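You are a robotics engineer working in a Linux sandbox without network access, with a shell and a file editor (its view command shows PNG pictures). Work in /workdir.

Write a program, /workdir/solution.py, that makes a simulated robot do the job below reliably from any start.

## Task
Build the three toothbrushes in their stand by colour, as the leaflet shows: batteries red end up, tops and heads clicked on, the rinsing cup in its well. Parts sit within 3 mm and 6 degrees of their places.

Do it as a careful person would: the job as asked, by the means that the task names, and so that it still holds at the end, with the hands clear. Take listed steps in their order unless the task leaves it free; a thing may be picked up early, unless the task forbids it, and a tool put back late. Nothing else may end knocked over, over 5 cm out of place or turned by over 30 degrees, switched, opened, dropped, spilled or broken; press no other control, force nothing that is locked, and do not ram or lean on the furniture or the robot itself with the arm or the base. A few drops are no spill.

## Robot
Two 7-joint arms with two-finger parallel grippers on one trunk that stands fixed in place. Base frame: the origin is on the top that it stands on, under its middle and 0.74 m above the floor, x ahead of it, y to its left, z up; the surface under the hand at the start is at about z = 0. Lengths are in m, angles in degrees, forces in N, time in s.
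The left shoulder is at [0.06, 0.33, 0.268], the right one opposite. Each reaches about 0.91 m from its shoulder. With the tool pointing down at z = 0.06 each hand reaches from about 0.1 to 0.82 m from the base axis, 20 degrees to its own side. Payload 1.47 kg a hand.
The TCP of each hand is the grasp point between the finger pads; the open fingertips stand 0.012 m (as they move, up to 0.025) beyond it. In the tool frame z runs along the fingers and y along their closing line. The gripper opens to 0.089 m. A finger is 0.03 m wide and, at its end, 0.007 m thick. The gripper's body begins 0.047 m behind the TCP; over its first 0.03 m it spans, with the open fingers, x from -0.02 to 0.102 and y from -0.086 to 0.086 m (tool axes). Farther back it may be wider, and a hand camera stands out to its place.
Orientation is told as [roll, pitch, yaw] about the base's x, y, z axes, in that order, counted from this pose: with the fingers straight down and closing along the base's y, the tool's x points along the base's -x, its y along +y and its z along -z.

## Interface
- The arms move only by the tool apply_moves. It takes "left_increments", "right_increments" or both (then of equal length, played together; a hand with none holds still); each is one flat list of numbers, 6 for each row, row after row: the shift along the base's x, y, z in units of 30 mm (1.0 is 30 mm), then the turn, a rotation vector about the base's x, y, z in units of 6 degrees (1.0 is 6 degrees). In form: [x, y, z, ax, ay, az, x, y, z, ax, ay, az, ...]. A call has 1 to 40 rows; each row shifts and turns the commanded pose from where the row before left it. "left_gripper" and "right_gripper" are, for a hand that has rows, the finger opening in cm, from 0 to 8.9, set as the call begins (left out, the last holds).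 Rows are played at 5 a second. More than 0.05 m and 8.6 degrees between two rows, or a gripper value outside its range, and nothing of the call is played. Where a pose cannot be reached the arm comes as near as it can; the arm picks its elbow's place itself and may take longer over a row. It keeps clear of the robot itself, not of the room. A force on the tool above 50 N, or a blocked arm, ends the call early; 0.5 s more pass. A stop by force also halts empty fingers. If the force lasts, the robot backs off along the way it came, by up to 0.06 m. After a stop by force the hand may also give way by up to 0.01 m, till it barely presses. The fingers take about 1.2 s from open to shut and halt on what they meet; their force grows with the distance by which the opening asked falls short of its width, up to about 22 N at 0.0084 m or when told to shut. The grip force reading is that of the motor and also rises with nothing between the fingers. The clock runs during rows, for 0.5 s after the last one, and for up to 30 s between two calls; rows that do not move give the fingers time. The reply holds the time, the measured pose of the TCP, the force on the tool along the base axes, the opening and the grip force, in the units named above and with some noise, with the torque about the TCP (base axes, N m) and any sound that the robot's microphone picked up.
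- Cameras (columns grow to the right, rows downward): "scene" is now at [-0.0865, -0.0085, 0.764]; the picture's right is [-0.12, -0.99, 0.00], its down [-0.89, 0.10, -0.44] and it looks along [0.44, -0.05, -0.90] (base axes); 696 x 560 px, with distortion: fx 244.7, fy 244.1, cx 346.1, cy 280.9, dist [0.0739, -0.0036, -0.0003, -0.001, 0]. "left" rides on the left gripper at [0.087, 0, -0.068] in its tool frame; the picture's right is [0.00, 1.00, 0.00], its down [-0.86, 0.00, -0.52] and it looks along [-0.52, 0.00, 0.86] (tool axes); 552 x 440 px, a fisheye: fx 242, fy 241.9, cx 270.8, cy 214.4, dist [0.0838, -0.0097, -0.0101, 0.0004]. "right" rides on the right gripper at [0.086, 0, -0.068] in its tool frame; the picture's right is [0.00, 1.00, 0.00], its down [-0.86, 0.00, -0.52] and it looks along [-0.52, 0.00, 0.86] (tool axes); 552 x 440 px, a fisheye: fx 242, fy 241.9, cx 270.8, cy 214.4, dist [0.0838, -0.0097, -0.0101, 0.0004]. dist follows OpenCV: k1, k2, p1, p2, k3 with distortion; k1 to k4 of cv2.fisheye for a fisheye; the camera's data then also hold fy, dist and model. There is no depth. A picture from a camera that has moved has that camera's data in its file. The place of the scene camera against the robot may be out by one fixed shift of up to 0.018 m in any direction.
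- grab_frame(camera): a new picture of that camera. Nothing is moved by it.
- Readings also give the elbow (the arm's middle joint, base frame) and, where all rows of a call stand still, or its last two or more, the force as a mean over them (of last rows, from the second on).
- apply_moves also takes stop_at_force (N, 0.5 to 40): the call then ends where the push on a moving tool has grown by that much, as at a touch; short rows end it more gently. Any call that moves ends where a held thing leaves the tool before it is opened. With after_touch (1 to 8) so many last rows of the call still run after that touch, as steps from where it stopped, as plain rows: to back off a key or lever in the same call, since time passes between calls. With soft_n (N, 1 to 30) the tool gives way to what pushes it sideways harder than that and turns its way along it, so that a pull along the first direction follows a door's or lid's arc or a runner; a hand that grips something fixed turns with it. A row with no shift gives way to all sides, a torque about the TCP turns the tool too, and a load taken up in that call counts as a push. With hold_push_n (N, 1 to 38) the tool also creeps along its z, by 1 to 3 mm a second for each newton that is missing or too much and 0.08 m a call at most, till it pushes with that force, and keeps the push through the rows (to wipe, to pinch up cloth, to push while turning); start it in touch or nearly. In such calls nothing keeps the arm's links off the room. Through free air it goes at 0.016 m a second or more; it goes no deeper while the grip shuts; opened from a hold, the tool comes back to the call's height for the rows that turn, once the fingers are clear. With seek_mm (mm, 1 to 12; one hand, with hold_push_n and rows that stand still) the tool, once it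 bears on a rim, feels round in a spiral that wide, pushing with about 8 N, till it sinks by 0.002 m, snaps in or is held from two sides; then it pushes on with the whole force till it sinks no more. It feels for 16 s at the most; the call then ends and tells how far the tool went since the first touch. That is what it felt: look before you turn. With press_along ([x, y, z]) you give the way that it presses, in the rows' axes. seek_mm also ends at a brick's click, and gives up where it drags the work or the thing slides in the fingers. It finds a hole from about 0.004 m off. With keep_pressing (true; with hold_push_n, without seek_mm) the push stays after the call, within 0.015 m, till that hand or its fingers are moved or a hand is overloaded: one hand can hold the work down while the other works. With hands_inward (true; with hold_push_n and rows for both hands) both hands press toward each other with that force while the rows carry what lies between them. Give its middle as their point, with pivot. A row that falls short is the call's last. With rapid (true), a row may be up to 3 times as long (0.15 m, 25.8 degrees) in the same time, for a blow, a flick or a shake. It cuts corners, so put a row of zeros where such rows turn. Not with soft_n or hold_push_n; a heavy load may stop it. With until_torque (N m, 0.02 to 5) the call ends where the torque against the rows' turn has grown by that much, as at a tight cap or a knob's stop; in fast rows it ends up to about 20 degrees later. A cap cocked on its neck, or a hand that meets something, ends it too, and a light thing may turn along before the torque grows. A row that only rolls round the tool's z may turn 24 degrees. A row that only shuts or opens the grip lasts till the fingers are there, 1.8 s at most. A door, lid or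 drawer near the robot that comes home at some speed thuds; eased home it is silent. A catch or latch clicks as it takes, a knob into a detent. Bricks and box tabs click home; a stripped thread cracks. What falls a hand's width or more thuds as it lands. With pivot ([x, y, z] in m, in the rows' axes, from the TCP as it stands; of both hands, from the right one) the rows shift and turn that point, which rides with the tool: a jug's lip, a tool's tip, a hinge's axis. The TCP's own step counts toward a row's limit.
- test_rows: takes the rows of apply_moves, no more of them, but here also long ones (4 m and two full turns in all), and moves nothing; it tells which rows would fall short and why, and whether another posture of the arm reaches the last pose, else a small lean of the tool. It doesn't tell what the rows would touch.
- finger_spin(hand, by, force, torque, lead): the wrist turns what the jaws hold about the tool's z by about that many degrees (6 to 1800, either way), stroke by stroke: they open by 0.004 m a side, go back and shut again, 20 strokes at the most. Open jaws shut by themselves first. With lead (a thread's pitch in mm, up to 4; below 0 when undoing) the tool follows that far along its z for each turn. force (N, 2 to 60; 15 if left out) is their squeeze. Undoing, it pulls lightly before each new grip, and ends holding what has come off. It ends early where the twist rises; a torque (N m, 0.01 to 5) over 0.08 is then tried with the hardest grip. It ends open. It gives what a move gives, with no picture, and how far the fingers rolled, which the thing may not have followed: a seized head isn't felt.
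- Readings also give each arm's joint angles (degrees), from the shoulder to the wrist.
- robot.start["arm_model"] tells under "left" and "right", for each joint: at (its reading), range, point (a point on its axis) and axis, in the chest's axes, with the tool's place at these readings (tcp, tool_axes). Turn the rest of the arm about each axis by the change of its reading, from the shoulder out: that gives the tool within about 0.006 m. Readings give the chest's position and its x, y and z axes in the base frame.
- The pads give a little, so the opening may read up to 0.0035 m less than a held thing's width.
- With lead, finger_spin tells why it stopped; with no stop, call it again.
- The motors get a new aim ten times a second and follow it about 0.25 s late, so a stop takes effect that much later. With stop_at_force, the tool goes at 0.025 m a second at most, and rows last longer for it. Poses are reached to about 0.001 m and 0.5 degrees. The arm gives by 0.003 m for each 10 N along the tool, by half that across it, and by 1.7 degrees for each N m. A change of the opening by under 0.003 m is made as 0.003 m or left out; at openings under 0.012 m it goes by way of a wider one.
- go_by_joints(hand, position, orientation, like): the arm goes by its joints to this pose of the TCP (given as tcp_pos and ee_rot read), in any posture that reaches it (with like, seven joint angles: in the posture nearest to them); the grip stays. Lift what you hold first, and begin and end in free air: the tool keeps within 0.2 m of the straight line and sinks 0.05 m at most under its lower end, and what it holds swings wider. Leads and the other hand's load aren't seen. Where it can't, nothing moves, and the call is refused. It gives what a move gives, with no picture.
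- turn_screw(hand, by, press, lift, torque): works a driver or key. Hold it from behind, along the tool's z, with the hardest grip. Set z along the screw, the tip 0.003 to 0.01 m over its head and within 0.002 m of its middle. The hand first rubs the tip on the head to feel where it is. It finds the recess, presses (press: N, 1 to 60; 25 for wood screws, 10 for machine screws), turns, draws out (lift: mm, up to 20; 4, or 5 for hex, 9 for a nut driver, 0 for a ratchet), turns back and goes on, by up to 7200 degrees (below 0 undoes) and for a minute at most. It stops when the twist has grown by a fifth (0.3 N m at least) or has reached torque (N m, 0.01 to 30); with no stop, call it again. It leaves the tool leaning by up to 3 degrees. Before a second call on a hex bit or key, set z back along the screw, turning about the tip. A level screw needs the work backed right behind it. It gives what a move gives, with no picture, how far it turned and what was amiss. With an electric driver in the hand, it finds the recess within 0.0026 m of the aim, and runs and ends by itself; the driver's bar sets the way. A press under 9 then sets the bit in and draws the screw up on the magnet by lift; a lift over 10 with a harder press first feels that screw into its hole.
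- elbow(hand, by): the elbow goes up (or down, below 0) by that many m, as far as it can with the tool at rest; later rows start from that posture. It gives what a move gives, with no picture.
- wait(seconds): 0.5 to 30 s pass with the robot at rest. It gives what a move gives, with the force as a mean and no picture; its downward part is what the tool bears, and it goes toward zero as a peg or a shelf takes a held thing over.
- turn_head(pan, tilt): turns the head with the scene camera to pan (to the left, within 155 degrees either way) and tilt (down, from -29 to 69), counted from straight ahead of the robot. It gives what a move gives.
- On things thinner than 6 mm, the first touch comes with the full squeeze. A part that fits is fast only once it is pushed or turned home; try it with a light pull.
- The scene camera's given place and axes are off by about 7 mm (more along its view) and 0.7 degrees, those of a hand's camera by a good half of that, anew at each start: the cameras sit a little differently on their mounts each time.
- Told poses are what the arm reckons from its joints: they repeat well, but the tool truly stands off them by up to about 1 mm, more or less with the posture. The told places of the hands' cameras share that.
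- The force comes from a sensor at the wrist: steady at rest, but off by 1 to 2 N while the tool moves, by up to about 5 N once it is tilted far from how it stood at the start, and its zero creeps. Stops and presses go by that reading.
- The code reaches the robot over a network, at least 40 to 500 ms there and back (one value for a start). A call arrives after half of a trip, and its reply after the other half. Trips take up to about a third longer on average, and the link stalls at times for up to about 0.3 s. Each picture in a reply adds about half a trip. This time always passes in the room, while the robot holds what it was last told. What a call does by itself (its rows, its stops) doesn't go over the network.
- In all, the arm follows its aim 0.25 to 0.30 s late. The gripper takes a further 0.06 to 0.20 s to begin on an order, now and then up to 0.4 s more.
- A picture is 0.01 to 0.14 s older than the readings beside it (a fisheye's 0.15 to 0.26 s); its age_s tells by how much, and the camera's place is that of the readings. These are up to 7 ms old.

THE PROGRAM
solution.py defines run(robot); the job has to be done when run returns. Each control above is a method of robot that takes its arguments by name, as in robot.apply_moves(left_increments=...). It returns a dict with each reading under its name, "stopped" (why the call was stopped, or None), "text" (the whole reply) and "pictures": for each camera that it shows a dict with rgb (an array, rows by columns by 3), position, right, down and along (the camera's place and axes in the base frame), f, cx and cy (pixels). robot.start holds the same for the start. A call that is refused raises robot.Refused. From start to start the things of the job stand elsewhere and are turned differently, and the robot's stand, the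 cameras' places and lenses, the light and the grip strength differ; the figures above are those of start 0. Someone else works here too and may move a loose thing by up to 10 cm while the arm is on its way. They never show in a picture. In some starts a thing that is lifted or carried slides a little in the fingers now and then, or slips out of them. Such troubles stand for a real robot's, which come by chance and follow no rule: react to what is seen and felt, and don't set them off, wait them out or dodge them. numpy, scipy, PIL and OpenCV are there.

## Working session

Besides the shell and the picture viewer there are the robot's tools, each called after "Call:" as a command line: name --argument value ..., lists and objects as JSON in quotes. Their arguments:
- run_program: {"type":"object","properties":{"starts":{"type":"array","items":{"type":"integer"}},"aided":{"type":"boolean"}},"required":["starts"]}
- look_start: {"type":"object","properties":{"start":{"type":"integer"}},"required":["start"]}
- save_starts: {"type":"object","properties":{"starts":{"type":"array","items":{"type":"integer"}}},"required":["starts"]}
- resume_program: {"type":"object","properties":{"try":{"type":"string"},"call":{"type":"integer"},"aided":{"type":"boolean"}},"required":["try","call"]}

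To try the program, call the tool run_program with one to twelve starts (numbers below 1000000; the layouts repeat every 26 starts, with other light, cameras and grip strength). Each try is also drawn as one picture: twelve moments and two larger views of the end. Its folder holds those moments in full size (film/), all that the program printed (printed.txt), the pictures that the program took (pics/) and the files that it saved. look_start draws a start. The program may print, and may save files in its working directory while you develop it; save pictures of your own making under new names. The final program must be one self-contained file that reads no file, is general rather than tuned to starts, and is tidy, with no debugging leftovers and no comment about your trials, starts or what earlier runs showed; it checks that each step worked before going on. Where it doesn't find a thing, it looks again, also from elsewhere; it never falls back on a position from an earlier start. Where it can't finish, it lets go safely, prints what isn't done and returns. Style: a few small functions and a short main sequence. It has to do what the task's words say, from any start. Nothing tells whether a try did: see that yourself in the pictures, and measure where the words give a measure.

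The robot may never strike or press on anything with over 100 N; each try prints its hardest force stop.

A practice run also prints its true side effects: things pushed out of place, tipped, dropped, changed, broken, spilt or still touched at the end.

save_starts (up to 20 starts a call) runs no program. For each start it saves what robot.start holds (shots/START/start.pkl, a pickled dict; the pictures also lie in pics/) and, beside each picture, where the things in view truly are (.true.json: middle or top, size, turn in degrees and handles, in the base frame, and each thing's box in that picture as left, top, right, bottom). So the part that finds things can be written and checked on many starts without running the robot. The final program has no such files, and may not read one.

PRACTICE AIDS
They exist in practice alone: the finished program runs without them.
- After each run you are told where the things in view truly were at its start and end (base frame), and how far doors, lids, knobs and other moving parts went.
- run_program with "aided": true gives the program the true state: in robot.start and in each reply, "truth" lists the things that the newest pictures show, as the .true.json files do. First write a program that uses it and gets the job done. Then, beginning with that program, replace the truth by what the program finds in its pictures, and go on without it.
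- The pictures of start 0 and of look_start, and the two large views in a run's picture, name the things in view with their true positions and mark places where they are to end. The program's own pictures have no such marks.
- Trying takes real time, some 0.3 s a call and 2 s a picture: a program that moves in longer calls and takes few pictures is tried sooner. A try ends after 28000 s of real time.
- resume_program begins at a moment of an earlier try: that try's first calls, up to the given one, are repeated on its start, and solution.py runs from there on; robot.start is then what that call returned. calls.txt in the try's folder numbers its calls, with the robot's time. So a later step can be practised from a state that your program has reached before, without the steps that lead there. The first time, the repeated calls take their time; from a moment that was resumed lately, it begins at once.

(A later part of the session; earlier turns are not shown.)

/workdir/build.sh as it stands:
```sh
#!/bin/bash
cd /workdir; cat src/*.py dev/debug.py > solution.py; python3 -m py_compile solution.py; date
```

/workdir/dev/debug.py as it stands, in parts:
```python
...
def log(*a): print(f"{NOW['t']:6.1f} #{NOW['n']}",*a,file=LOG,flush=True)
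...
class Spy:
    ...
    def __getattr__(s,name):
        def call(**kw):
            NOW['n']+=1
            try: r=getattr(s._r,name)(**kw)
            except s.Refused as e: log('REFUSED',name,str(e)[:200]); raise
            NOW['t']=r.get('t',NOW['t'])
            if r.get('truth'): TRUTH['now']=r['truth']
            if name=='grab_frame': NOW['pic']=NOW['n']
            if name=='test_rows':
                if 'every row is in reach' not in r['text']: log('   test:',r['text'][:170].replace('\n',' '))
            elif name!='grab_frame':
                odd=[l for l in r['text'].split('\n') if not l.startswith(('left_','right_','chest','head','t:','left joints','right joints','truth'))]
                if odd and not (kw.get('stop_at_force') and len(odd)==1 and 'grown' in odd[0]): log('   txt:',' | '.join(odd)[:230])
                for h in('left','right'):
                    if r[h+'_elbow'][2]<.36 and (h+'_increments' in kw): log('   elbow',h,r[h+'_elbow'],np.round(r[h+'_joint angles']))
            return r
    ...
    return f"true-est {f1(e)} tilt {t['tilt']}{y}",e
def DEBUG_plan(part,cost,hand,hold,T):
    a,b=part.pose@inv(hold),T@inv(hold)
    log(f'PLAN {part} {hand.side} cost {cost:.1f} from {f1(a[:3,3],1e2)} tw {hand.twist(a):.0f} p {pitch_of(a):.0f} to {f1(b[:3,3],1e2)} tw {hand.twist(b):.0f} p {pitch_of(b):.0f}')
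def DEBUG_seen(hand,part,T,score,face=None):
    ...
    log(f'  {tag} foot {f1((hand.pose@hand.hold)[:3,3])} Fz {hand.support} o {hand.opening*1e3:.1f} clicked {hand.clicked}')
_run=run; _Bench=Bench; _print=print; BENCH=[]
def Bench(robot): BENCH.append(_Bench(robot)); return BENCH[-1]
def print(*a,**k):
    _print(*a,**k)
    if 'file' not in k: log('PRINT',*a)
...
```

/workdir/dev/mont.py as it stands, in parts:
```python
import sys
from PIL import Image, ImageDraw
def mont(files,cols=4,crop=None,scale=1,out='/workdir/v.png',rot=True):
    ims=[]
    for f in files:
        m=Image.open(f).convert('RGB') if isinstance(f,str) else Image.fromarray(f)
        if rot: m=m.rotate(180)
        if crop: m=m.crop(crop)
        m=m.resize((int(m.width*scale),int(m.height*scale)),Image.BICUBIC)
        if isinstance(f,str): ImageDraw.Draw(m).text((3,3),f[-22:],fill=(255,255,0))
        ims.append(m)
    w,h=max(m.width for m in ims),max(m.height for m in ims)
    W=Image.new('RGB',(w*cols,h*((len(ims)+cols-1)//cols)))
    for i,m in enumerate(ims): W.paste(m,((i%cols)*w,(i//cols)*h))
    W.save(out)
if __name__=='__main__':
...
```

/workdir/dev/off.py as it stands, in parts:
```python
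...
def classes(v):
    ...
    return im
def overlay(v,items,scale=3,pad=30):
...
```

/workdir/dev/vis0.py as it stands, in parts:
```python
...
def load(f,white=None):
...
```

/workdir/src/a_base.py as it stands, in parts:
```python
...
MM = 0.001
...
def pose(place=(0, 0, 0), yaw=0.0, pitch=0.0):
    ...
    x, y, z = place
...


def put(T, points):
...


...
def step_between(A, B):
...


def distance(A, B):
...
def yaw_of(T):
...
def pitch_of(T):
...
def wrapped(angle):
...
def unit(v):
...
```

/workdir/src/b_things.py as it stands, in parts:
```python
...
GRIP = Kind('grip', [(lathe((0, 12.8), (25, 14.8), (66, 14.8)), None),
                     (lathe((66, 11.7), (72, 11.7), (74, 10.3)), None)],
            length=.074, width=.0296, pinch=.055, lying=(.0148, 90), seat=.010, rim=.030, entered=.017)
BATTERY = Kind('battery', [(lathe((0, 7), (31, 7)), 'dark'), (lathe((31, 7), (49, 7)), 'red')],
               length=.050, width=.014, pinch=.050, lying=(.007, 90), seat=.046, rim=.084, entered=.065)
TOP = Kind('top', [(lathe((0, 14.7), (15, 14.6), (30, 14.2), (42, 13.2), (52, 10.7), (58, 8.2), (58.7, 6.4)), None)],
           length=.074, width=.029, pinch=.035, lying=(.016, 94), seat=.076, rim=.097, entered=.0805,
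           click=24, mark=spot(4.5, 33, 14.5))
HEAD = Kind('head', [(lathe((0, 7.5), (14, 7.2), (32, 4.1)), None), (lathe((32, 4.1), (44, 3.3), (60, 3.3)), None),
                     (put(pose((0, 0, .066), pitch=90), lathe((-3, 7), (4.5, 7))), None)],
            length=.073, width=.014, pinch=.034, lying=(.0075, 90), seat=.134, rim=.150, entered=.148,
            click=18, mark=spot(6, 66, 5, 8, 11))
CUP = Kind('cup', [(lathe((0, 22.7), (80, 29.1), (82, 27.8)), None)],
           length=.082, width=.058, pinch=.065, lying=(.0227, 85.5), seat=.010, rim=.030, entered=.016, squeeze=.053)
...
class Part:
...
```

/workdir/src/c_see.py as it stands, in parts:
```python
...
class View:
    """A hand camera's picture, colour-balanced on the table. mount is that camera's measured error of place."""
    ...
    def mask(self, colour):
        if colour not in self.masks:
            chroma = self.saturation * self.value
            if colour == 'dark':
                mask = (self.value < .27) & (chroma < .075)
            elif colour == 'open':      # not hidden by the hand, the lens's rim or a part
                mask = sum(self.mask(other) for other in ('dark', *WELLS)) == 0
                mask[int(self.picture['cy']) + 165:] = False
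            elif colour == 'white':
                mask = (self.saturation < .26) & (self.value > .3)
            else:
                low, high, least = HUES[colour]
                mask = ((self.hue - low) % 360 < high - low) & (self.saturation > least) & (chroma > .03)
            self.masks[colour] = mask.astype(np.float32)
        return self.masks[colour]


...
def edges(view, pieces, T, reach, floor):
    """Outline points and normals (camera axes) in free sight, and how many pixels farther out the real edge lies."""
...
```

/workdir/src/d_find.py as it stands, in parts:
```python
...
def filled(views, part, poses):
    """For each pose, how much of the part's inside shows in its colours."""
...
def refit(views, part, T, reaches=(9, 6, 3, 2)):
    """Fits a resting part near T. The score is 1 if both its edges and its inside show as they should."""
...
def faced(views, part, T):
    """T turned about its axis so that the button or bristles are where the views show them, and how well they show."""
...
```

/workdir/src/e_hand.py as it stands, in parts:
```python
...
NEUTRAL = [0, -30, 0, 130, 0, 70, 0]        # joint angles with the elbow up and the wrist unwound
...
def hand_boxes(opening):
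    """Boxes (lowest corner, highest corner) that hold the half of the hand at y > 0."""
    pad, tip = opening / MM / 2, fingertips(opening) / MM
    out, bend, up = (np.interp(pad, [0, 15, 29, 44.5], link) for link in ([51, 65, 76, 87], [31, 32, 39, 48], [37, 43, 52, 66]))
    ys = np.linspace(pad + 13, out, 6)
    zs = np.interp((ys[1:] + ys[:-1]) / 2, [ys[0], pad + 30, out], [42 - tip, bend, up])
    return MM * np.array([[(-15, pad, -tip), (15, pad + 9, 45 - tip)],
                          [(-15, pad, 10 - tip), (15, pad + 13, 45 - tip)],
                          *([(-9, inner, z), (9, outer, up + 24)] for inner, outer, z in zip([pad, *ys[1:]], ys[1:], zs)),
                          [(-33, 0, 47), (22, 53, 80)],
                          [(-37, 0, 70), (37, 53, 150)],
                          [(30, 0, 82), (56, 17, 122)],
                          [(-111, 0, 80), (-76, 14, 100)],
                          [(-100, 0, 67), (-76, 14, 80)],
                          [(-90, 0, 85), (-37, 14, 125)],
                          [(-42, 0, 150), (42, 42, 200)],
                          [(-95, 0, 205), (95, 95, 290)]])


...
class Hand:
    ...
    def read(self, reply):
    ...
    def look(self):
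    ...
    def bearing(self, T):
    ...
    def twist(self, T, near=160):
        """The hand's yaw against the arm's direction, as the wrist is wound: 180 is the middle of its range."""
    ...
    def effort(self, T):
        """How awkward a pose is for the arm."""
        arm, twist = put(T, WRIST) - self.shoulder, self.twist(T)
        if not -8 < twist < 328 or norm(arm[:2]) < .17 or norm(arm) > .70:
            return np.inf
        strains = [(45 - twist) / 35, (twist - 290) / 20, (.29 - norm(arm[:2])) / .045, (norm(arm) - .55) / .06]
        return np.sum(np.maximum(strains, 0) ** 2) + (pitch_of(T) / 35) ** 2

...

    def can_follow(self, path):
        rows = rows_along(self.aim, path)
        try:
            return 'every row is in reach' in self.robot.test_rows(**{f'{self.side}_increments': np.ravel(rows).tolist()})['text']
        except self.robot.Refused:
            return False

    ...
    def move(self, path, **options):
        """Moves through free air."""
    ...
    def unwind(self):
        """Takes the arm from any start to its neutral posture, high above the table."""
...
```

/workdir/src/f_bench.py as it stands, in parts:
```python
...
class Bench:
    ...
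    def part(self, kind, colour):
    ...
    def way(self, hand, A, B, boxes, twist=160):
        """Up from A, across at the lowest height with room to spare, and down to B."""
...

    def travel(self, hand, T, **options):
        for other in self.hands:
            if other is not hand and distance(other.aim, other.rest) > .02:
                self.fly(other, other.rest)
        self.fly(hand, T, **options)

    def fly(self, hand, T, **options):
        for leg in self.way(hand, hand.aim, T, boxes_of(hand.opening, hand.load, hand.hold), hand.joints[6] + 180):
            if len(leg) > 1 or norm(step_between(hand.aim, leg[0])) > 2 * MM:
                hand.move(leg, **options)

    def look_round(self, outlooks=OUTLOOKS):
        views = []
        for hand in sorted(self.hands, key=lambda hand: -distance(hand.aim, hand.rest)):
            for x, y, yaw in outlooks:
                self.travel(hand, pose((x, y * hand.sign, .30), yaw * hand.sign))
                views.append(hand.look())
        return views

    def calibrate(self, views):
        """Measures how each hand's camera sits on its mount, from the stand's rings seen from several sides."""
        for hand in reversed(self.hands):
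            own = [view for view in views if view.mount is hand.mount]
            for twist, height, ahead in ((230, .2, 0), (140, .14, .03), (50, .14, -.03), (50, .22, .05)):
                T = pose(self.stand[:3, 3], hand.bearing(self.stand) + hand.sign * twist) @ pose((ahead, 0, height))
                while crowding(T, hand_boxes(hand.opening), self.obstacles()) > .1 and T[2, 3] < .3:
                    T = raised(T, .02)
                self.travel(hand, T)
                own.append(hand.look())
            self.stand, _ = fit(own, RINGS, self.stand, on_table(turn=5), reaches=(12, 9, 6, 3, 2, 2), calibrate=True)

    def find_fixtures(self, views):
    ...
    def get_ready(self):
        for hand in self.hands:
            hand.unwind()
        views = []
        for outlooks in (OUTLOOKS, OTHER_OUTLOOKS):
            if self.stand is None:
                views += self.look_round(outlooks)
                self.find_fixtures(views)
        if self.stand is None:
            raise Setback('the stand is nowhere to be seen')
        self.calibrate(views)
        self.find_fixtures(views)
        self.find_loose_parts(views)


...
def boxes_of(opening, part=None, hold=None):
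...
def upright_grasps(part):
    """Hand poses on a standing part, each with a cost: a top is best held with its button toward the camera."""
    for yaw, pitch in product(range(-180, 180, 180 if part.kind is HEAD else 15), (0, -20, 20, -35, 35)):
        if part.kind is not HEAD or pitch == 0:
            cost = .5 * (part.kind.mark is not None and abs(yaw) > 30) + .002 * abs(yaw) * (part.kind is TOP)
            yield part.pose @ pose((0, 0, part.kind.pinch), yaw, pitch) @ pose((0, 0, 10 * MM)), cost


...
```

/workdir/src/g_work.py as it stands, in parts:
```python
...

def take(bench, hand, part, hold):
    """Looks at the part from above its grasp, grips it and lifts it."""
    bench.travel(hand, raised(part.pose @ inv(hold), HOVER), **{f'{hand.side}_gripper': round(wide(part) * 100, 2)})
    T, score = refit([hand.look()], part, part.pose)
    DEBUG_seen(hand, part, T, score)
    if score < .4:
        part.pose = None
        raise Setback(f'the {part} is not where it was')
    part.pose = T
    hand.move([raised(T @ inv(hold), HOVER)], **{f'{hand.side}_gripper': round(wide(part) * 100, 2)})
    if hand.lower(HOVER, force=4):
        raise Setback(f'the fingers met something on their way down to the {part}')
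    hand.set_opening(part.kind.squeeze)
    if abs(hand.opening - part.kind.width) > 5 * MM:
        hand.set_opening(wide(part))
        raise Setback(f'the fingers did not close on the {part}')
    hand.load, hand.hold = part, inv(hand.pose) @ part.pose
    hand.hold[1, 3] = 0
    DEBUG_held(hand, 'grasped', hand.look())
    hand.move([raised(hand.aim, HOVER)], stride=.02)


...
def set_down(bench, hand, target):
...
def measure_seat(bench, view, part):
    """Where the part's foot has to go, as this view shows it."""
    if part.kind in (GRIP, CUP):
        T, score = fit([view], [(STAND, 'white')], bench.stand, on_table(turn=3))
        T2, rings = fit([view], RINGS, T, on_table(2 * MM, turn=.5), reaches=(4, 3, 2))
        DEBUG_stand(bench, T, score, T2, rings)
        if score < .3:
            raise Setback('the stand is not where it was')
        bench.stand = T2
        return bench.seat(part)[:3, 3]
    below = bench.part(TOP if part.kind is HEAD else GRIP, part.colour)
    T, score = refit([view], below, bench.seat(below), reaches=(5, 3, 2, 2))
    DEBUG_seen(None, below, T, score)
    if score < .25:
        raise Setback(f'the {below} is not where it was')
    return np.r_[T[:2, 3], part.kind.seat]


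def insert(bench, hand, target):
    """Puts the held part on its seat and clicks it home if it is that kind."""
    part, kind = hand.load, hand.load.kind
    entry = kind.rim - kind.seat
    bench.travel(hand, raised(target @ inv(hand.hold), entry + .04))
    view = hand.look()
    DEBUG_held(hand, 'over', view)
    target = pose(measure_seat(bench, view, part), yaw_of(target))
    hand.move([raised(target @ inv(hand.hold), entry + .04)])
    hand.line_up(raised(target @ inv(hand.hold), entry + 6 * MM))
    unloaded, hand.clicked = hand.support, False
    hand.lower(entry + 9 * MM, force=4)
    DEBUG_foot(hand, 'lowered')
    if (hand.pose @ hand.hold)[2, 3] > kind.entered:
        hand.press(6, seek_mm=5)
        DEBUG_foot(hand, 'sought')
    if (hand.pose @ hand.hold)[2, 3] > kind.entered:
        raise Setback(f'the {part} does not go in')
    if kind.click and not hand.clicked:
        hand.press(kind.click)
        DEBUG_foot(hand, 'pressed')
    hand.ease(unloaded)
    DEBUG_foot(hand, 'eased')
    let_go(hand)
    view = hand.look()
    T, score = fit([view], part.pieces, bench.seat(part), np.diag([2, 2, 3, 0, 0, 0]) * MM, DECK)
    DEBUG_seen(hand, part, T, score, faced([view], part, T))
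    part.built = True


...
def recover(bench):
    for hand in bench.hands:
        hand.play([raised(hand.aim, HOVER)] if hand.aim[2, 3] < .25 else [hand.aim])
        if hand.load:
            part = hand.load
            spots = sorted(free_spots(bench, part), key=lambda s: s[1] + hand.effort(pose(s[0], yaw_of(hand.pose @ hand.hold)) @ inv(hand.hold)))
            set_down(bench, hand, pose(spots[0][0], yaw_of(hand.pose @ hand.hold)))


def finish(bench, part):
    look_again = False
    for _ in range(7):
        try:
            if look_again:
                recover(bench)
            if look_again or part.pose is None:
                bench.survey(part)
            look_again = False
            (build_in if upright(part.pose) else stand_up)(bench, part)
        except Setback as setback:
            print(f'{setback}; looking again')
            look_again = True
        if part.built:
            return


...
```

View /workdir/runs/012_start1/film.png

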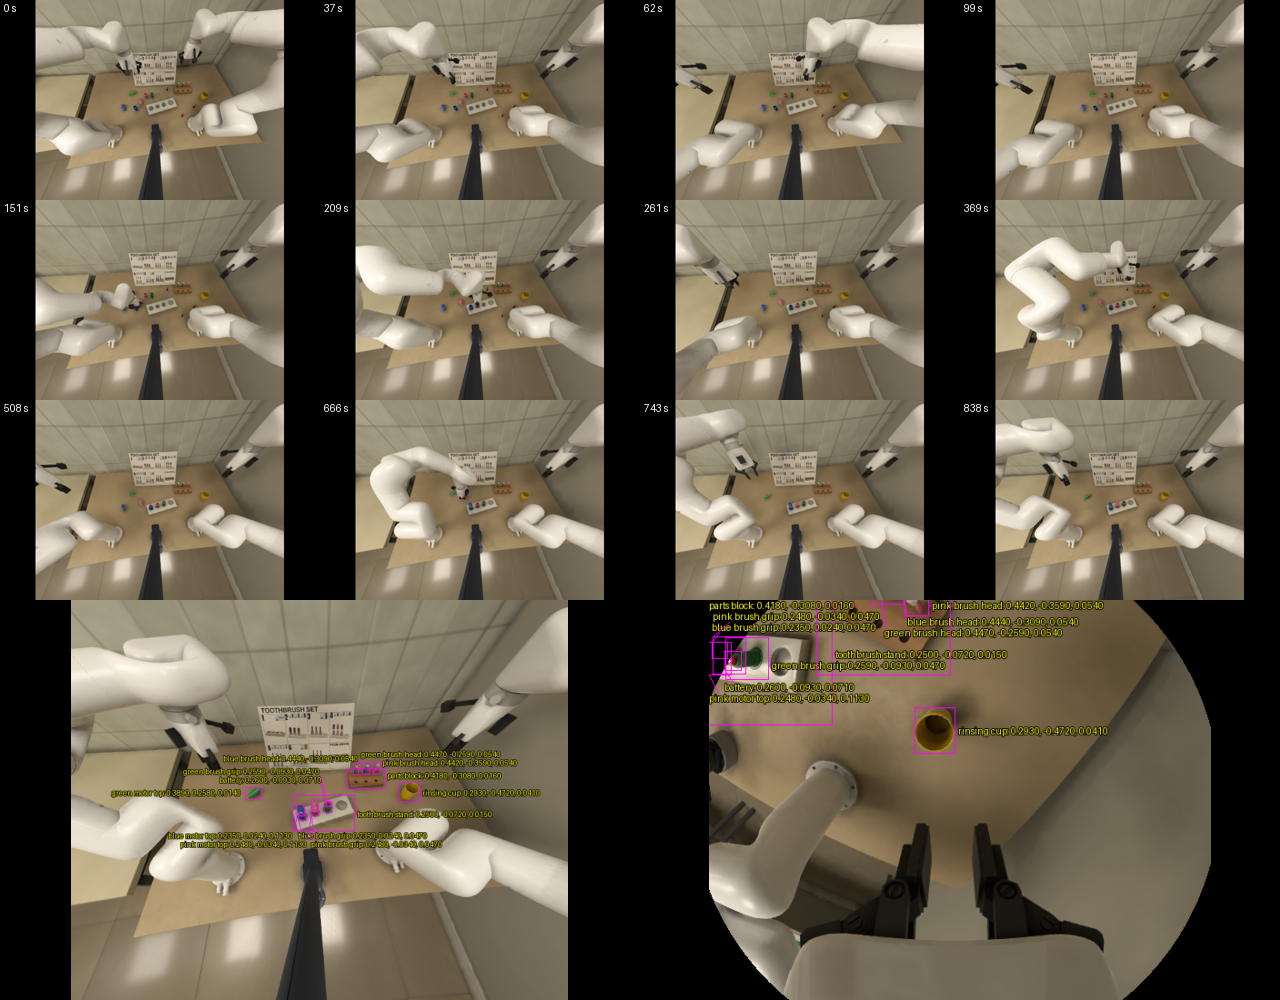

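```bash
cd /workdir; python3 - <<'E'
import pickle,numpy as np
d=pickle.load(open('shots/1/start.pkl','rb'))
m=d['arm_model']
print(m.keys()); 
for k,v in m['left'].items(): print(k,v)
print(m['right'])
E
ls runs/012_start1/pics | wc -l; ls runs/012_start1/pics | sed -n '1,12p'; python3 - <<'E'
import pickle
r=pickle.load(open('/workdir/runs/012_start1/record.pkl','rb'))
print([(x['tag'],x['pic'],x.get('kind')) for x in r['record']][:40])
E
```

```text
dict_keys(['left', 'right'])
at [43.74, -8.61, -15.37, 119.33, -2.35, 68.91, -150.6]
range [[-175.0, 175.0], [-116.0, 118.0], [-175.0, 175.0], [-3.0, 181.0], [-175.0, 175.0], [-95.0, 178.0], [-175.0, 175.0]]
point [[0.06, 0.33, 0.0], [0.06, 0.33, 0.0], [0.0283, 0.3603, 0.2897], [0.0741, 0.3358, 0.2973], [0.3784, 0.168, 0.2468], [0.3784, 0.168, 0.2468], [0.4447, 0.1305, 0.1499]]
axis [[0.0, 0.0, -1.0], [0.6913, 0.7225, 0.0], [0.1082, -0.1035, -0.9887], [0.4773, 0.8778, -0.0397], [-0.8132, 0.4584, 0.3584], [0.4906, 0.8714, -0.0014], [-0.0006, 0.0019, 1.0]]
slides [False, False, False, False, False, False, False]
tcp [0.4448, 0.1303, 0.0001]
tool_axes [[-1.0, -0.0004, -0.0006], [-0.0004, 1.0, -0.0019], [0.0006, -0.0019, -1.0]]
{'at': [77.09, -20.22, -65.85, 117.42, -19.38, 72.16, -161.17], 'range': [[-175.0, 175.0], [-116.0, 118.0], [-175.0, 175.0], [-3.0, 181.0], [-175.0, 175.0], [-95.0, 178.0], [-175.0, 175.0]], 'point': [[0.06, -0.33, 0.0], [0.06, -0.33, 0.0], [0.0374, -0.4287, 0.275], [0.0886, -0.4198, 0.2824], [0.4267, -0.332, 0.247], [0.4267, -0.332, 0.247], [0.4987, -0.3075, 0.15]], 'axis': [[0.0, 0.0, 1.0], [-0.9747, 0.2235, 0.0], [-0.0772, -0.3368, 0.9384], [-0.2074, 0.926, 0.3153], [0.9012, 0.3063, -0.3066], [-0.3219, 0.9468, -0.0005], [0.0, -0.0005, -1.0]], 'slides': [False, False, False, False, False, False, False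], 'tcp': [0.4987, -0.3076, 0.0002], 'tool_axes': [[-1.0, 0.0009, 0.0], [0.0009, 1.0, -0.0005], [0.0, -0.0005, -1.0]]}
158
000_left.json
000_left.png
000_right.json
000_right.png
000_scene.json
000_scene.png
018_left.json
018_left.png
022_left.json
022_left.png
026_left.json
026_left.png
[('seen', 95, 'grip'), ('grasped', 100, 'grip'), ('over', 105, 'grip'), ('stand', 105, None), ('seen', 116, 'grip'), ('seen', 122, 'grip'), ('grasped', 127, 'grip'), ('over', 133, 'grip'), ('stand', 133, None), ('seen', 142, 'grip'), ('seen', 147, 'grip'), ('grasped', 152, 'grip'), ('over', 158, 'grip'), ('stand', 158, None), ('seen', 169, 'grip'), ('seen', 183, 'battery'), ('seen', 222, 'battery'), ('grasped', 227, 'battery'), ('over', 232, 'battery'), ('seen', 232, 'grip'), ('seen', 243, 'battery'), ('seen', 268, 'battery'), ('seen', 303, 'battery'), ('grasped', 308, 'battery'), ('over', 313, 'battery'), ('seen', 313, 'grip'), ('seen', 324, 'battery'), ('seen', 330, 'battery'), ('grasped', 335, 'battery'), ('over', 340, 'battery'), ('seen', 340, 'grip'), ('seen', 351, 'battery'), ('seen', 358, 'top'), ('grasped', 363, 'top'), ('set', 368, 'top'), ('seen', 381, 'top'), ('grasped', 386, 'top'), ('set', 392, 'top'), ('seen', 400, 'top'), ('grasped', 405, 'top')]
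```

```bash
cd /workdir; cat runs/012_start1/pics/018_left.json; cat >> dev/off.py <<'E'
from PIL import Image
class Run:
    def __init__(s,name):
        s.dir=glob.glob(f'/workdir/runs/{name}*')[0]; d=pickle.load(open(s.dir+'/record.pkl','rb')); s.rec=d['record']; s.mounts=d['mounts']; s.stand=d['stand']
    def view(s,n):
        f=glob.glob(f'{s.dir}/pics/{n:03d}_*.json')[0]; p=json.load(open(f)); side=f.split('_')[-1][:-5]
        p['rgb']=np.array(Image.open(f[:-5]+'.png').convert('RGB'))
        v=View(p,s.mounts[side].copy()); v.side=side; return v
    def pics(s): return sorted(int(os.path.basename(f).split('_')[0]) for f in glob.glob(s.dir+'/pics/*.json') if not os.path.basename(f).startswith('000'))
KINDS={k.name:k for k in (GRIP,BATTERY,TOP,HEAD,CUP)}
def part_of(r): return Part(KINDS[r['kind']],r['colour'],r['T'])
E
cd dev; cat > t9.py <<'E'
from off import *
R=Run('012'); ims=[]
for r in R.rec:
    if r['tag']=='seen' and r['kind']=='battery' and r['T'][2,3]<.01:
        v=R.view(r['pic']); p=part_of(r)
        P,N,o=edges(v,p.pieces,r['T'],.002,-1); print(r['pic'],len(o),np.isfinite(o).sum(),filled([v],p,[r['T']]),np.round(o,1))
        a=overlay(v,[(p.pieces,r['T'])],scale=5); v.rgb=classes(v)/255.; ims+=[a,overlay(v,[(p.pieces,r['T'])],scale=5)]
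mont(ims,6)
E
python3 t9.py
```

```text
{"position": [0.2653, 0.3164, 0.3665], "right": [-0.5044, 0.8635, -0.007], "down": [0.7361, 0.4342, 0.5193], "along": [0.4514, 0.2568, -0.8546], "f": 242.0, "cx": 270.8, "cy": 214.4, "fy": 241.9, "dist": [0.0838, -0.0097, -0.0101, 0.0004], "model": "fisheye", "age_s": 0.19}Traceback (most recent call last):
  File "/workdir/dev/t9.py", line 5, in <module>
    v=R.view(r['pic']); p=part_of(r)
  File "/workdir/dev/off.py", line 40, in view
    f=glob.glob(f'{s.dir}/pics/{n:03d}_*.json')[0]; p=json.load(open(f)); side=f.split('_')[-1][:-5]
      ~~~~~~~~~~~~~~~~~~~~~~~~~~~~~~~~~~~~~~~~~^^^
IndexError: list index out of range
```

View /workdir/v.png

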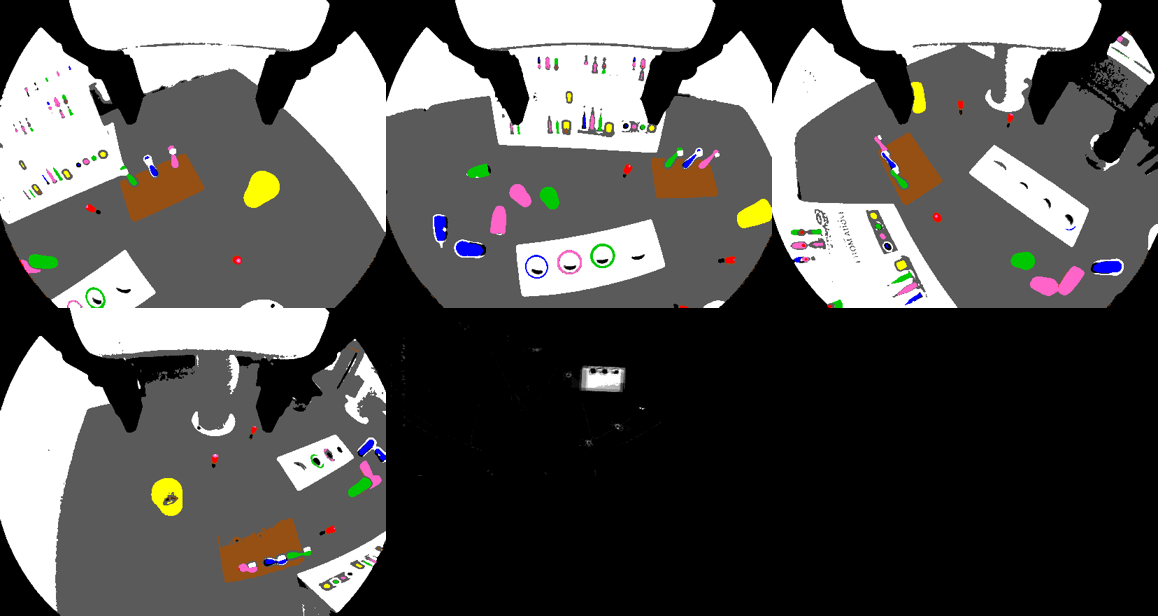

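```bash
cd /workdir; ls runs/012_start1/pics/*.json | xargs -n1 basename | tr '\n' ' '; grep grab runs/012_start1/calls.txt | head -30 | tr '\n' ';'
```

```text
000_left.json 000_right.json 000_scene.json 018_left.json 022_left.json 026_left.json 030_left.json 037_right.json 041_right.json 045_right.json 049_right.json 054_right.json 059_right.json 063_right.json 068_right.json 076_left.json 081_left.json 086_left.json 090_left.json 116_left.json 122_left.json 128_left.json 140_left.json 147_left.json 153_left.json 159_left.json 169_left.json 175_left.json 181_left.json 187_left.json 199_left.json 214_left.json 221_left.json 225_left.json 228_left.json 232_left.json 238_right.json 242_right.json 245_right.json 249_right.json 257_left.json 263_left.json 268_left.json 280_left.json 305_left.json 312_left.json 315_left.json 318_left.json 322_left.json 328_right.json 331_right.json 335_right.json 338_right.json 344_right.json 349_right.json 354_right.json 366_right.json 372_right.json 378_right.json 383_right.json 394_right.json 402_left.json 407_left.json 412_left.json 426_left.json 431_left.json 437_left.json 446_left.json 451_left.json 457_left.json 467_left.json 474_left.json 480_left.json 485_left.json 493_left.json 499_left.json 505_left.json 518_left.json 526_left.json 14 28.4 s grab_frame;17 33.1 s grab_frame;20 38.8 s grab_frame;23 43.3 s grab_frame;29 52.5 s grab_frame;32 57.2 s grab_frame;35 62.9 s grab_frame;38 67.4 s grab_frame;42 78.3 s grab_frame;46 83.9 s grab_frame;49 88.4 s grab_frame;53 92.4 s grab_frame;59 106.7 s grab_frame;63 112.5 s grab_frame;67 118.1 s grab_frame;71 122.1 s grab_frame;95 146.0 s grab_frame;100 154.8 s grab_frame;105 160.6 s grab_frame;116 174.4 s grab_frame;122 181.0 s grab_frame;127 189.8 s grab_frame;133 196.6 s grab_frame;142 208.2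 s grab_frame;147 213.3 s grab_frame;152 222.1 s grab_frame;158 228.7 s grab_frame;169 242.6 s grab_frame;183 249.9 s grab_frame;189 261.5 s grab_frame;
```

```bash
cd /workdir; python3 - <<'E'
s=open('dev/off.py').read()
s=s.replace("""        f=glob.glob(f'{s.dir}/pics/{n:03d}_*.json')[0]; p=""","""        grabs=[int(l.split()[0]) for l in open(s.dir+'/calls.txt') if 'grab_frame' in l]
        f=glob.glob(f'{s.dir}/pics/{s.pics()[grabs.index(n)]:03d}_*.json')[0]; p=""")
open('dev/off.py','w').write(s)
E
cd dev; python3 t9.py
```

```text
183 47 27 [0.4] [ inf  inf  inf  inf  inf  inf  inf  inf  inf  inf  inf  inf  inf  inf  inf  inf  inf  inf  inf  inf  0.  -0.1  0.  -0.1 -0.1 -0.1  0.  -0.  -0.2  0.   0.  -0.1 -0.2 -0.3 -0.7 -1.  -0.9 -0.4 -0.2 -0.2 -0.  -0.  -0.1
 -0.1  0.   0.  -0.1]
222 89 55 [0.78] [ inf  inf  inf  inf  inf  inf  inf  inf  inf  inf  inf  inf  inf  inf  inf  inf  inf  inf  inf  inf -0.8 -0.4 -0.5 -0.5 -0.9 -0.8 -0.6 -0.3 -0.5 -0.9  inf  inf  inf  inf  inf  inf  inf -1.1 -1.   inf  inf  inf  inf
  inf  inf  inf -0.3 -0.5 -0.8 -0.9 -0.7 -0.2 -0.   0.4  0.4 -0.1 -0.6 -0.6 -0.4 -0.4 -0.6 -0.6 -0.5 -0.5 -0.4 -0.2  0.1 -0.1 -0.3 -0.3 -0.1 -0.1 -0.3 -0.  -0.3 -0.4  0.1  0.2  0.2 -0.2 -0.5 -0.6 -0.5 -0.3 -0.2 -0.2
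 -0.2 -0.2 -1.1]
268 56 29 [0.43] [ inf  inf  inf  inf  inf  inf  inf  inf  inf  inf  inf  inf  inf  inf  inf  inf  inf  inf  inf  inf  inf  inf  inf  inf  inf  inf  inf -0.2 -0.2 -0.  -0.1 -0.1  0.   0.   0.2 -0.1 -0.1  0.1  0.1 -0.1 -0.3 -0.8 -0.8
 -0.8 -0.6 -0.2 -0.   0.1  0.1  0.1  0.1  0.1  0.1 -0.1  0.  -0.1]
303 83 61 [0.79] [ inf  inf  inf  inf  inf  inf  inf  inf  inf  inf  inf  inf  inf  inf  inf  inf -1.1 -0.7 -0.9 -0.7 -0.6 -0.4 -0.3 -0.2 -0.3 -0.2 -0.2 -0.1 -0.3 -0.4 -0.5 -0.4 -0.6 -0.6 -0.6 -0.5 -0.6 -0.6 -0.6  inf  inf  inf  inf
  inf -1.3 -1.4 -0.9 -1.  -1.1 -0.7 -0.3 -0.1 -0.2 -0.4 -0.7 -0.9 -1.  -1.  -1.  -1.  -0.9 -0.9 -0.3 -0.3 -0.5 -0.4 -0.5 -0.5 -0.4 -0.2  0.1  0.2  0.2 -0.3 -0.3 -0.4 -0.4 -0.5 -1.2 -0.9 -1.6 -1.8  inf]
330 66 33 [0.56] [ inf  inf  inf  inf  inf  inf  inf  inf  inf  inf  inf  inf  inf  inf  inf  inf  inf  inf  inf  inf  inf  inf  inf  inf  inf  inf  inf  inf  inf  inf  inf  inf  inf -0.   0.  -0.1 -0.1 -0.1 -0.2 -0.2 -0.3 -0.2 -0.2
 -0.3 -0.3 -0.5 -0.6 -0.4 -0.5 -0.1 -0.6 -0.7 -0.5 -0.5 -0.6 -0.5 -0.3 -0.1 -0.2 -0.1 -0.2 -0.1 -0.1 -0.1 -0.1  0. ]
```

View /workdir/v.png

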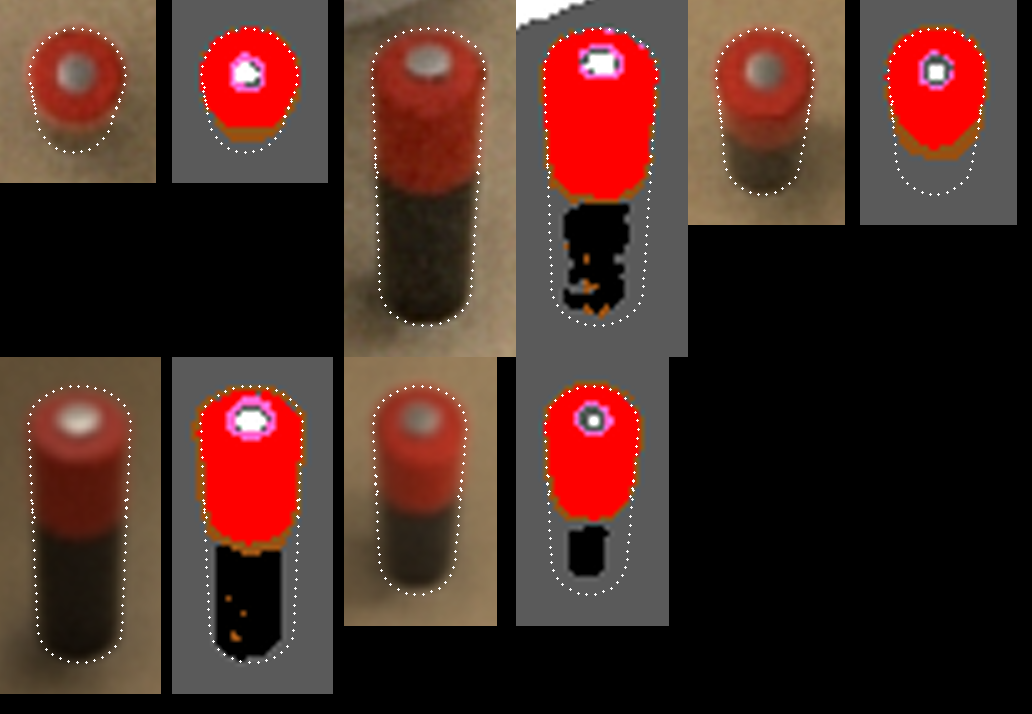

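```bash
cd /workdir; python3 - <<'E'
p='src/c_see.py'; s=open(p).read()
s=s.replace("""            elif colour == 'open':""","""            elif colour == 'black':     # a battery's glossy sleeve, which mirrors the table
                around = cv2.medianBlur(np.uint8(np.clip(self.value, 0, 1) * 255), 51) / 255
                mask = (self.mask('dark') > 0) | (self.value < .72 * around) & (self.mask('red') == 0)
            elif colour == 'open':""")
open(p,'w').write(s)
p='src/b_things.py'; s=open(p).read()
s=s.replace("(31, 7)), 'dark')","(31, 7)), 'black')")
open(p,'w').write(s)
E
cd dev; cat >> off.py <<'E'
NAME={'grip':'brush grip','top':'motor top','head':'brush head','cup':'cup','battery':'battery'}
def true_err(part,T,truth):
    c=put(T,np.array([0,0,part.kind.length/2]))
    L=[t for t in truth if NAME[part.kind.name] in t['name'] and (part.kind in(BATTERY,CUP) or part.colour in t['name'])]
    t=min(L,key=lambda t:norm(c-t['centre'])); e=np.array(t['centre'])-c
    if part.kind is HEAD: e=e+T[:3,0]*.0025
    return e,wrapped(t['yaw']+90-yaw_of(T)),t['tilt']
E
cat > t9.py <<'E'
from off import *
R=Run('012'); ims=[]
for r in R.rec:
    if r['tag']=='seen' and r['kind']=='battery' and r['T'][2,3]<.01:
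        v=R.view(r['pic']); p=part_of(r); print('hover',refit([v],p,r['T'])[1])
    if r['tag']=='grasped':
        v=R.view(r['pic']); p=part_of(r); T,sc=refit([v],p,r['T'],reaches=(5,3,2))
        H=r['hand'][:3,:3]
        F,fs=faced([v],p,T)
        print(p,round(sc,2),'shift',(T-r['T'])[:3,3]@H*1e3,'err before',true_err(p,r['T'],r['truth'])[0]@H*1e3,'after',true_err(p,T,r['truth'])[0]@H*1e3,'yaw',round(true_err(p,T,r['truth'])[1],1),round(true_err(p,F,r['truth'])[1],1),round(fs,2), 'y in hand',round((inv(r['hand'])@T)[1,3]*1e3,1))
        ims.append(overlay(v,[(p.pieces,T)],scale=2))
mont(ims,7)
E
python3 t9.py
```

```text
blue grip 0.63 shift [ 1.08  1.19 -0.  ] err before [ 2.41 -1.14  0.01] after [ 1.33 -2.33  0.01] yaw 127.0 127.0 0 y in hand 1.2
pink grip 0.52 shift [-1.5  -0.75  0.  ] err before [ 1.36  0.78 -0.  ] after [ 2.86  1.52 -0.01] yaw -11.0 -11.0 0 y in hand -0.7
green grip 0.52 shift [-0.78  0.3  -0.  ] err before [ 2.94  0.37 -0.  ] after [ 3.72  0.08 -0.  ] yaw -35.0 -35.0 0 y in hand 0.3
hover 0.4491725768321513
hover 0.8651685393258427
blue battery (red end up) 0.72 shift [ 1.17  1.86 -0.44] err before [-1.19 -1.54  0.44] after [-2.36 -3.4   0.88] yaw -96.0 -96.0 0 y in hand 1.9
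hover 0.7480219011794532
hover 0.8433734939759037
pink battery (red end up) 0.76 shift [ 0.45 -0.   -0.17] err before [ 0.99 -0.41 -0.37] after [ 0.54 -0.41 -0.2 ] yaw -162.0 -162.0 0 y in hand -0.0
hover 0.803030303030303
green battery (red end up) 0.55 shift [1.08 0.57 0.  ] err before [ 1.22 -0.66  1.  ] after [ 0.14 -1.23  1.  ] yaw 52.0 52.0 0 y in hand 0.6
blue top 0.65 shift [0.5  2.67 0.01] err before [ 2.03 -1.3   0.58] after [ 1.56 -2.34  0.58] yaw 55.8 141.6 0.19 y in hand 2.7
blue top 0.42 shift [ 1.09  0.76 -0.76] err before [-1.53  1.46  1.78] after [-2.63  1.39  2.54] yaw 62.5 152.6 0.26 y in hand 0.8
blue top 0.75 shift [0.24 1.31 0.  ] err before [ 2.61 -0.79  0.  ] after [ 2.38 -2.1   0.  ] yaw -9.0 -0.7 0.29 y in hand 1.3
pink top 0.16 shift [ 2.86  3.32 -2.39] err before [ 1.91 -1.61 -0.85] after [-1.04 -1.77  1.62] yaw -4.4 85.4 0.28 y in hand 3.3
pink top 0.78 shift [-0.46  1.81 -0.01] err before [-0.17  0.46 -0.  ] after [ 0.29 -1.34  0.  ] yaw -1.0 -10.2 0.1 y in hand 1.8
```

View /workdir/v.png

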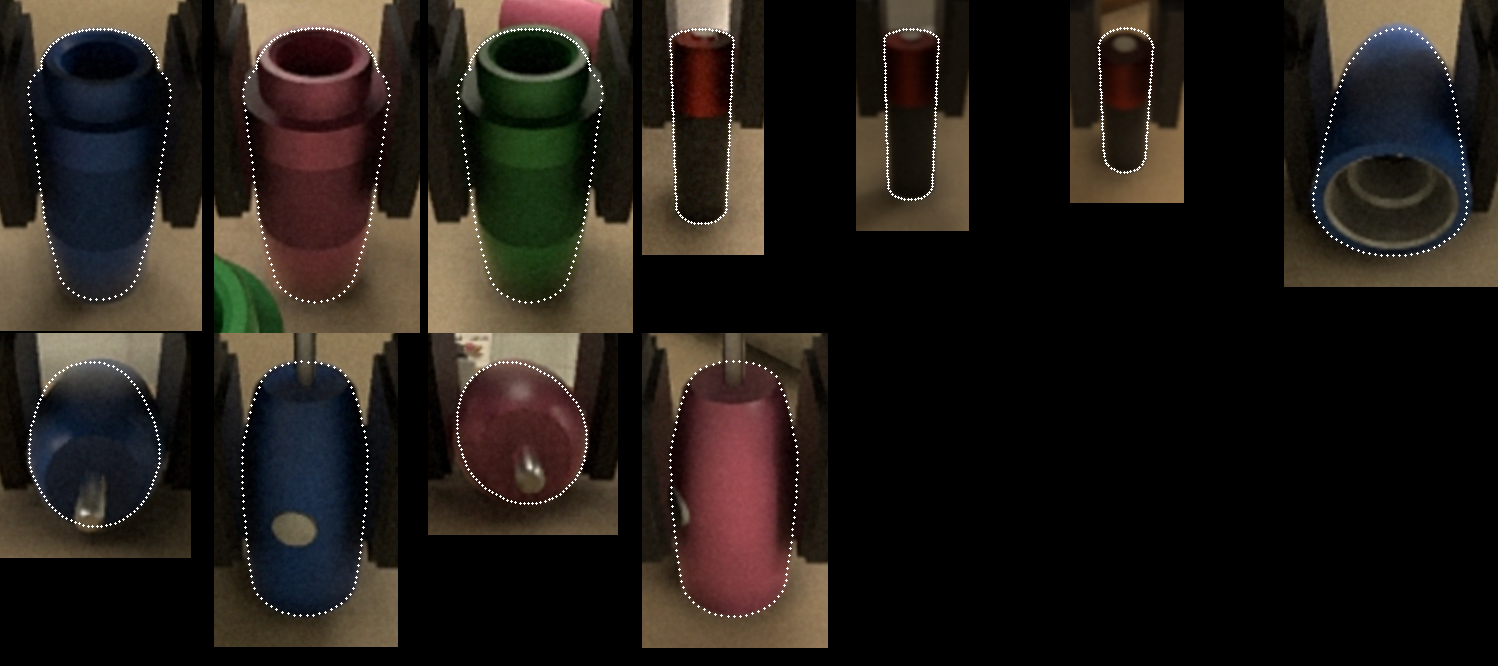

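```bash
cd /workdir; python3 - <<'E'
p='src/e_hand.py'; s=open(p).read()
old=s[s.index("        strains = ["):s.index("    def can_follow")]
new='''        outward = -T[:2, 2] @ unit(arm[:2])     # pointing outward straightens the wrist, where it may flip over
        strains = [(45 - twist) / 35, (twist - 290) / 20, (.29 - norm(arm[:2])) / .045, (norm(arm) - .55) / .06,
                   (outward - .25) / .15]
        return np.sum(np.maximum(strains, 0) ** 2) + (pitch_of(T) / 35) ** 2

    def across(self, A, B, twist=160):
        """Poses from A to B, upright on the way, that keep off the shoulder and turn the wrist the way it can go."""
        first, last = (self.bearing(T) + self.sign * self.twist(T, near) for T, near in ((A, twist), (B, 160)))
        corners = np.array([[*A[:3, 3], first, pitch_of(A)], [*A[:3, 3], first, 0],
                            [*B[:3, 3], last, 0], [*B[:3, 3], last, pitch_of(B)]])
        nearest = min(.3, *norm(corners[:, :2] - self.shoulder[:2], axis=1))
        path = [pose(A[:3, 3], first, pitch_of(A))]
        for a, b in zip(corners, corners[1:]):
            count = int(np.ceil(max(norm((b - a)[:3]) / .035, abs(b - a)[3:].max() / 7.9) - .05))
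            for x, y, z, yaw, pitch in np.linspace(a, b, count + 1)[1:]:
                out = [x, y] - self.shoulder[:2]
                path.append(pose((*(self.shoulder[:2] + out * max(1, nearest / norm(out))), z), yaw, pitch))
        return path

'''
s=s.replace(old,new)
s=s.replace("[(-95, 0, 205), (95, 95, 290)]","[(-95, 0, 205), (95, 125, 290)]")
open(p,'w').write(s)

p='src/f_bench.py'; s=open(p).read()
old=s[s.index("    def travel(self"):s.index("    def look_round")]
new='''    def travel(self, hand, T, **options):
        for leg in self.way(hand, hand.aim, T, boxes_of(hand.opening, hand.load, hand.hold), hand.joints[6] + 180):
            if len(leg) > 1 or norm(step_between(hand.aim, leg[0])) > 2 * MM:
                hand.move(leg, **options)

    def park(self, hand):
        """Takes the hand out of the other one's way, with its arm in the neutral posture."""
        try:
            self.travel(hand, hand.rest)
            DEBUG_parked(hand)
            if abs(np.subtract(hand.joints, NEUTRAL))[:6].max() < 110:
                return
        except Setback:
            pass
        hand.unwind()
        self.travel(hand, hand.rest)

'''
s=s.replace(old,new)
s=s.replace("""        for hand in sorted(self.hands, key=lambda hand: -distance(hand.aim, hand.rest)):
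            for x, y, yaw in outlooks:
                self.travel(hand, pose((x, y * hand.sign, .30), yaw * hand.sign))
                views.append(hand.look())
""","""        for hand in self.hands:
            for x, y, yaw in outlooks:
                self.travel(hand, pose((x, y * hand.sign, .30), yaw * hand.sign))
                views.append(hand.look())
            self.park(hand)
""")
s=s.replace("""                own.append(hand.look())
""","""                own.append(hand.look())
            self.park(hand)
""")
s=s.replace("""        for hand in self.hands:
            hand.unwind()
""","""        for hand in self.hands:
            hand.unwind()
            self.park(hand)
""")
s=s.replace("""            cost = .5 * (part.kind.mark is not None and abs(yaw) > 30) + .002 * abs(yaw) * (part.kind is TOP)
""","""            cost = 6 * (abs(yaw) > 30) + .01 * abs(yaw) if part.kind is TOP else 0
""")
open(p,'w').write(s)

p='src/g_work.py'; s=open(p).read()
s=s.replace("if score < .4:\n        part.pose = None","if score < .3:\n        part.pose = None")
s=s.replace("""    take(bench, hand, part, hold)
    set_down(bench, hand, target)
""","""    take(bench, hand, part, hold)
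    set_down(bench, hand, target)
    bench.park(hand)
""")
s=s.replace("""    take(bench, hand, part, hold)
    insert(bench, hand, target)
""","""    take(bench, hand, part, hold)
    insert(bench, hand, target)
    bench.park(hand)
""")
s=s.replace("""    target = pose(measure_seat(bench, view, part), yaw_of(target))
""","""    if kind is TOP:
        hand.hold = inv(hand.pose) @ faced([view], part, hand.pose @ hand.hold)[0]
    target = pose(measure_seat(bench, view, part), yaw_of(target))
""")
s=s.replace("""            set_down(bench, hand, pose(spots[0][0], yaw_of(hand.pose @ hand.hold)))
""","""            set_down(bench, hand, pose(spots[0][0], yaw_of(hand.pose @ hand.hold)))
        bench.park(hand)
""")
s=s.replace("for _ in range(7):","for _ in range(6):")
s=s.replace("""        finish(bench, part)
    for hand in bench.hands:
        bench.fly(hand, hand.rest)
""","""        finish(bench, part)
        if not part.built:
            break
""")
open(p,'w').write(s)
p='dev/debug.py'; s=open(p).read()
s=s.replace("_run=run;","def DEBUG_parked(hand):\n    if abs(np.subtract(hand.joints, NEUTRAL))[:6].max()>90: log('  parked',hand.side,np.round(hand.joints))\n_run=run;")
s=s.replace("if odd and not (kw.get('stop_at_force') and len(odd)==1 and 'grown' in odd[0])","odd=[l for l in odd if 'by as much as was asked' not in l]\n                if odd")
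s=s.replace("""                    if r[h+'_elbow'][2]<.36 and (h+'_increments' in kw): log('   elbow',h,r[h+'_elbow'],np.round(r[h+'_joint angles']))""","""                    J=r[h+'_joint angles']
                    if (r[h+'_elbow'][2]<.33 or abs(J[4])>110 or J[5]<10) and (h+'_increments' in kw) and not NOW.get('odd'): log('   posture',h,r[h+'_elbow'],np.round(J)); NOW['odd']=1""")
s=s.replace("def DEBUG_plan(part,cost,hand,hold,T):\n","def DEBUG_plan(part,cost,hand,hold,T):\n    NOW['odd']=0\n")
open(p,'w').write(s)
E
grep -n 'fly' src/*.py; ./build.sh
```

```text
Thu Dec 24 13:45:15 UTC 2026
```

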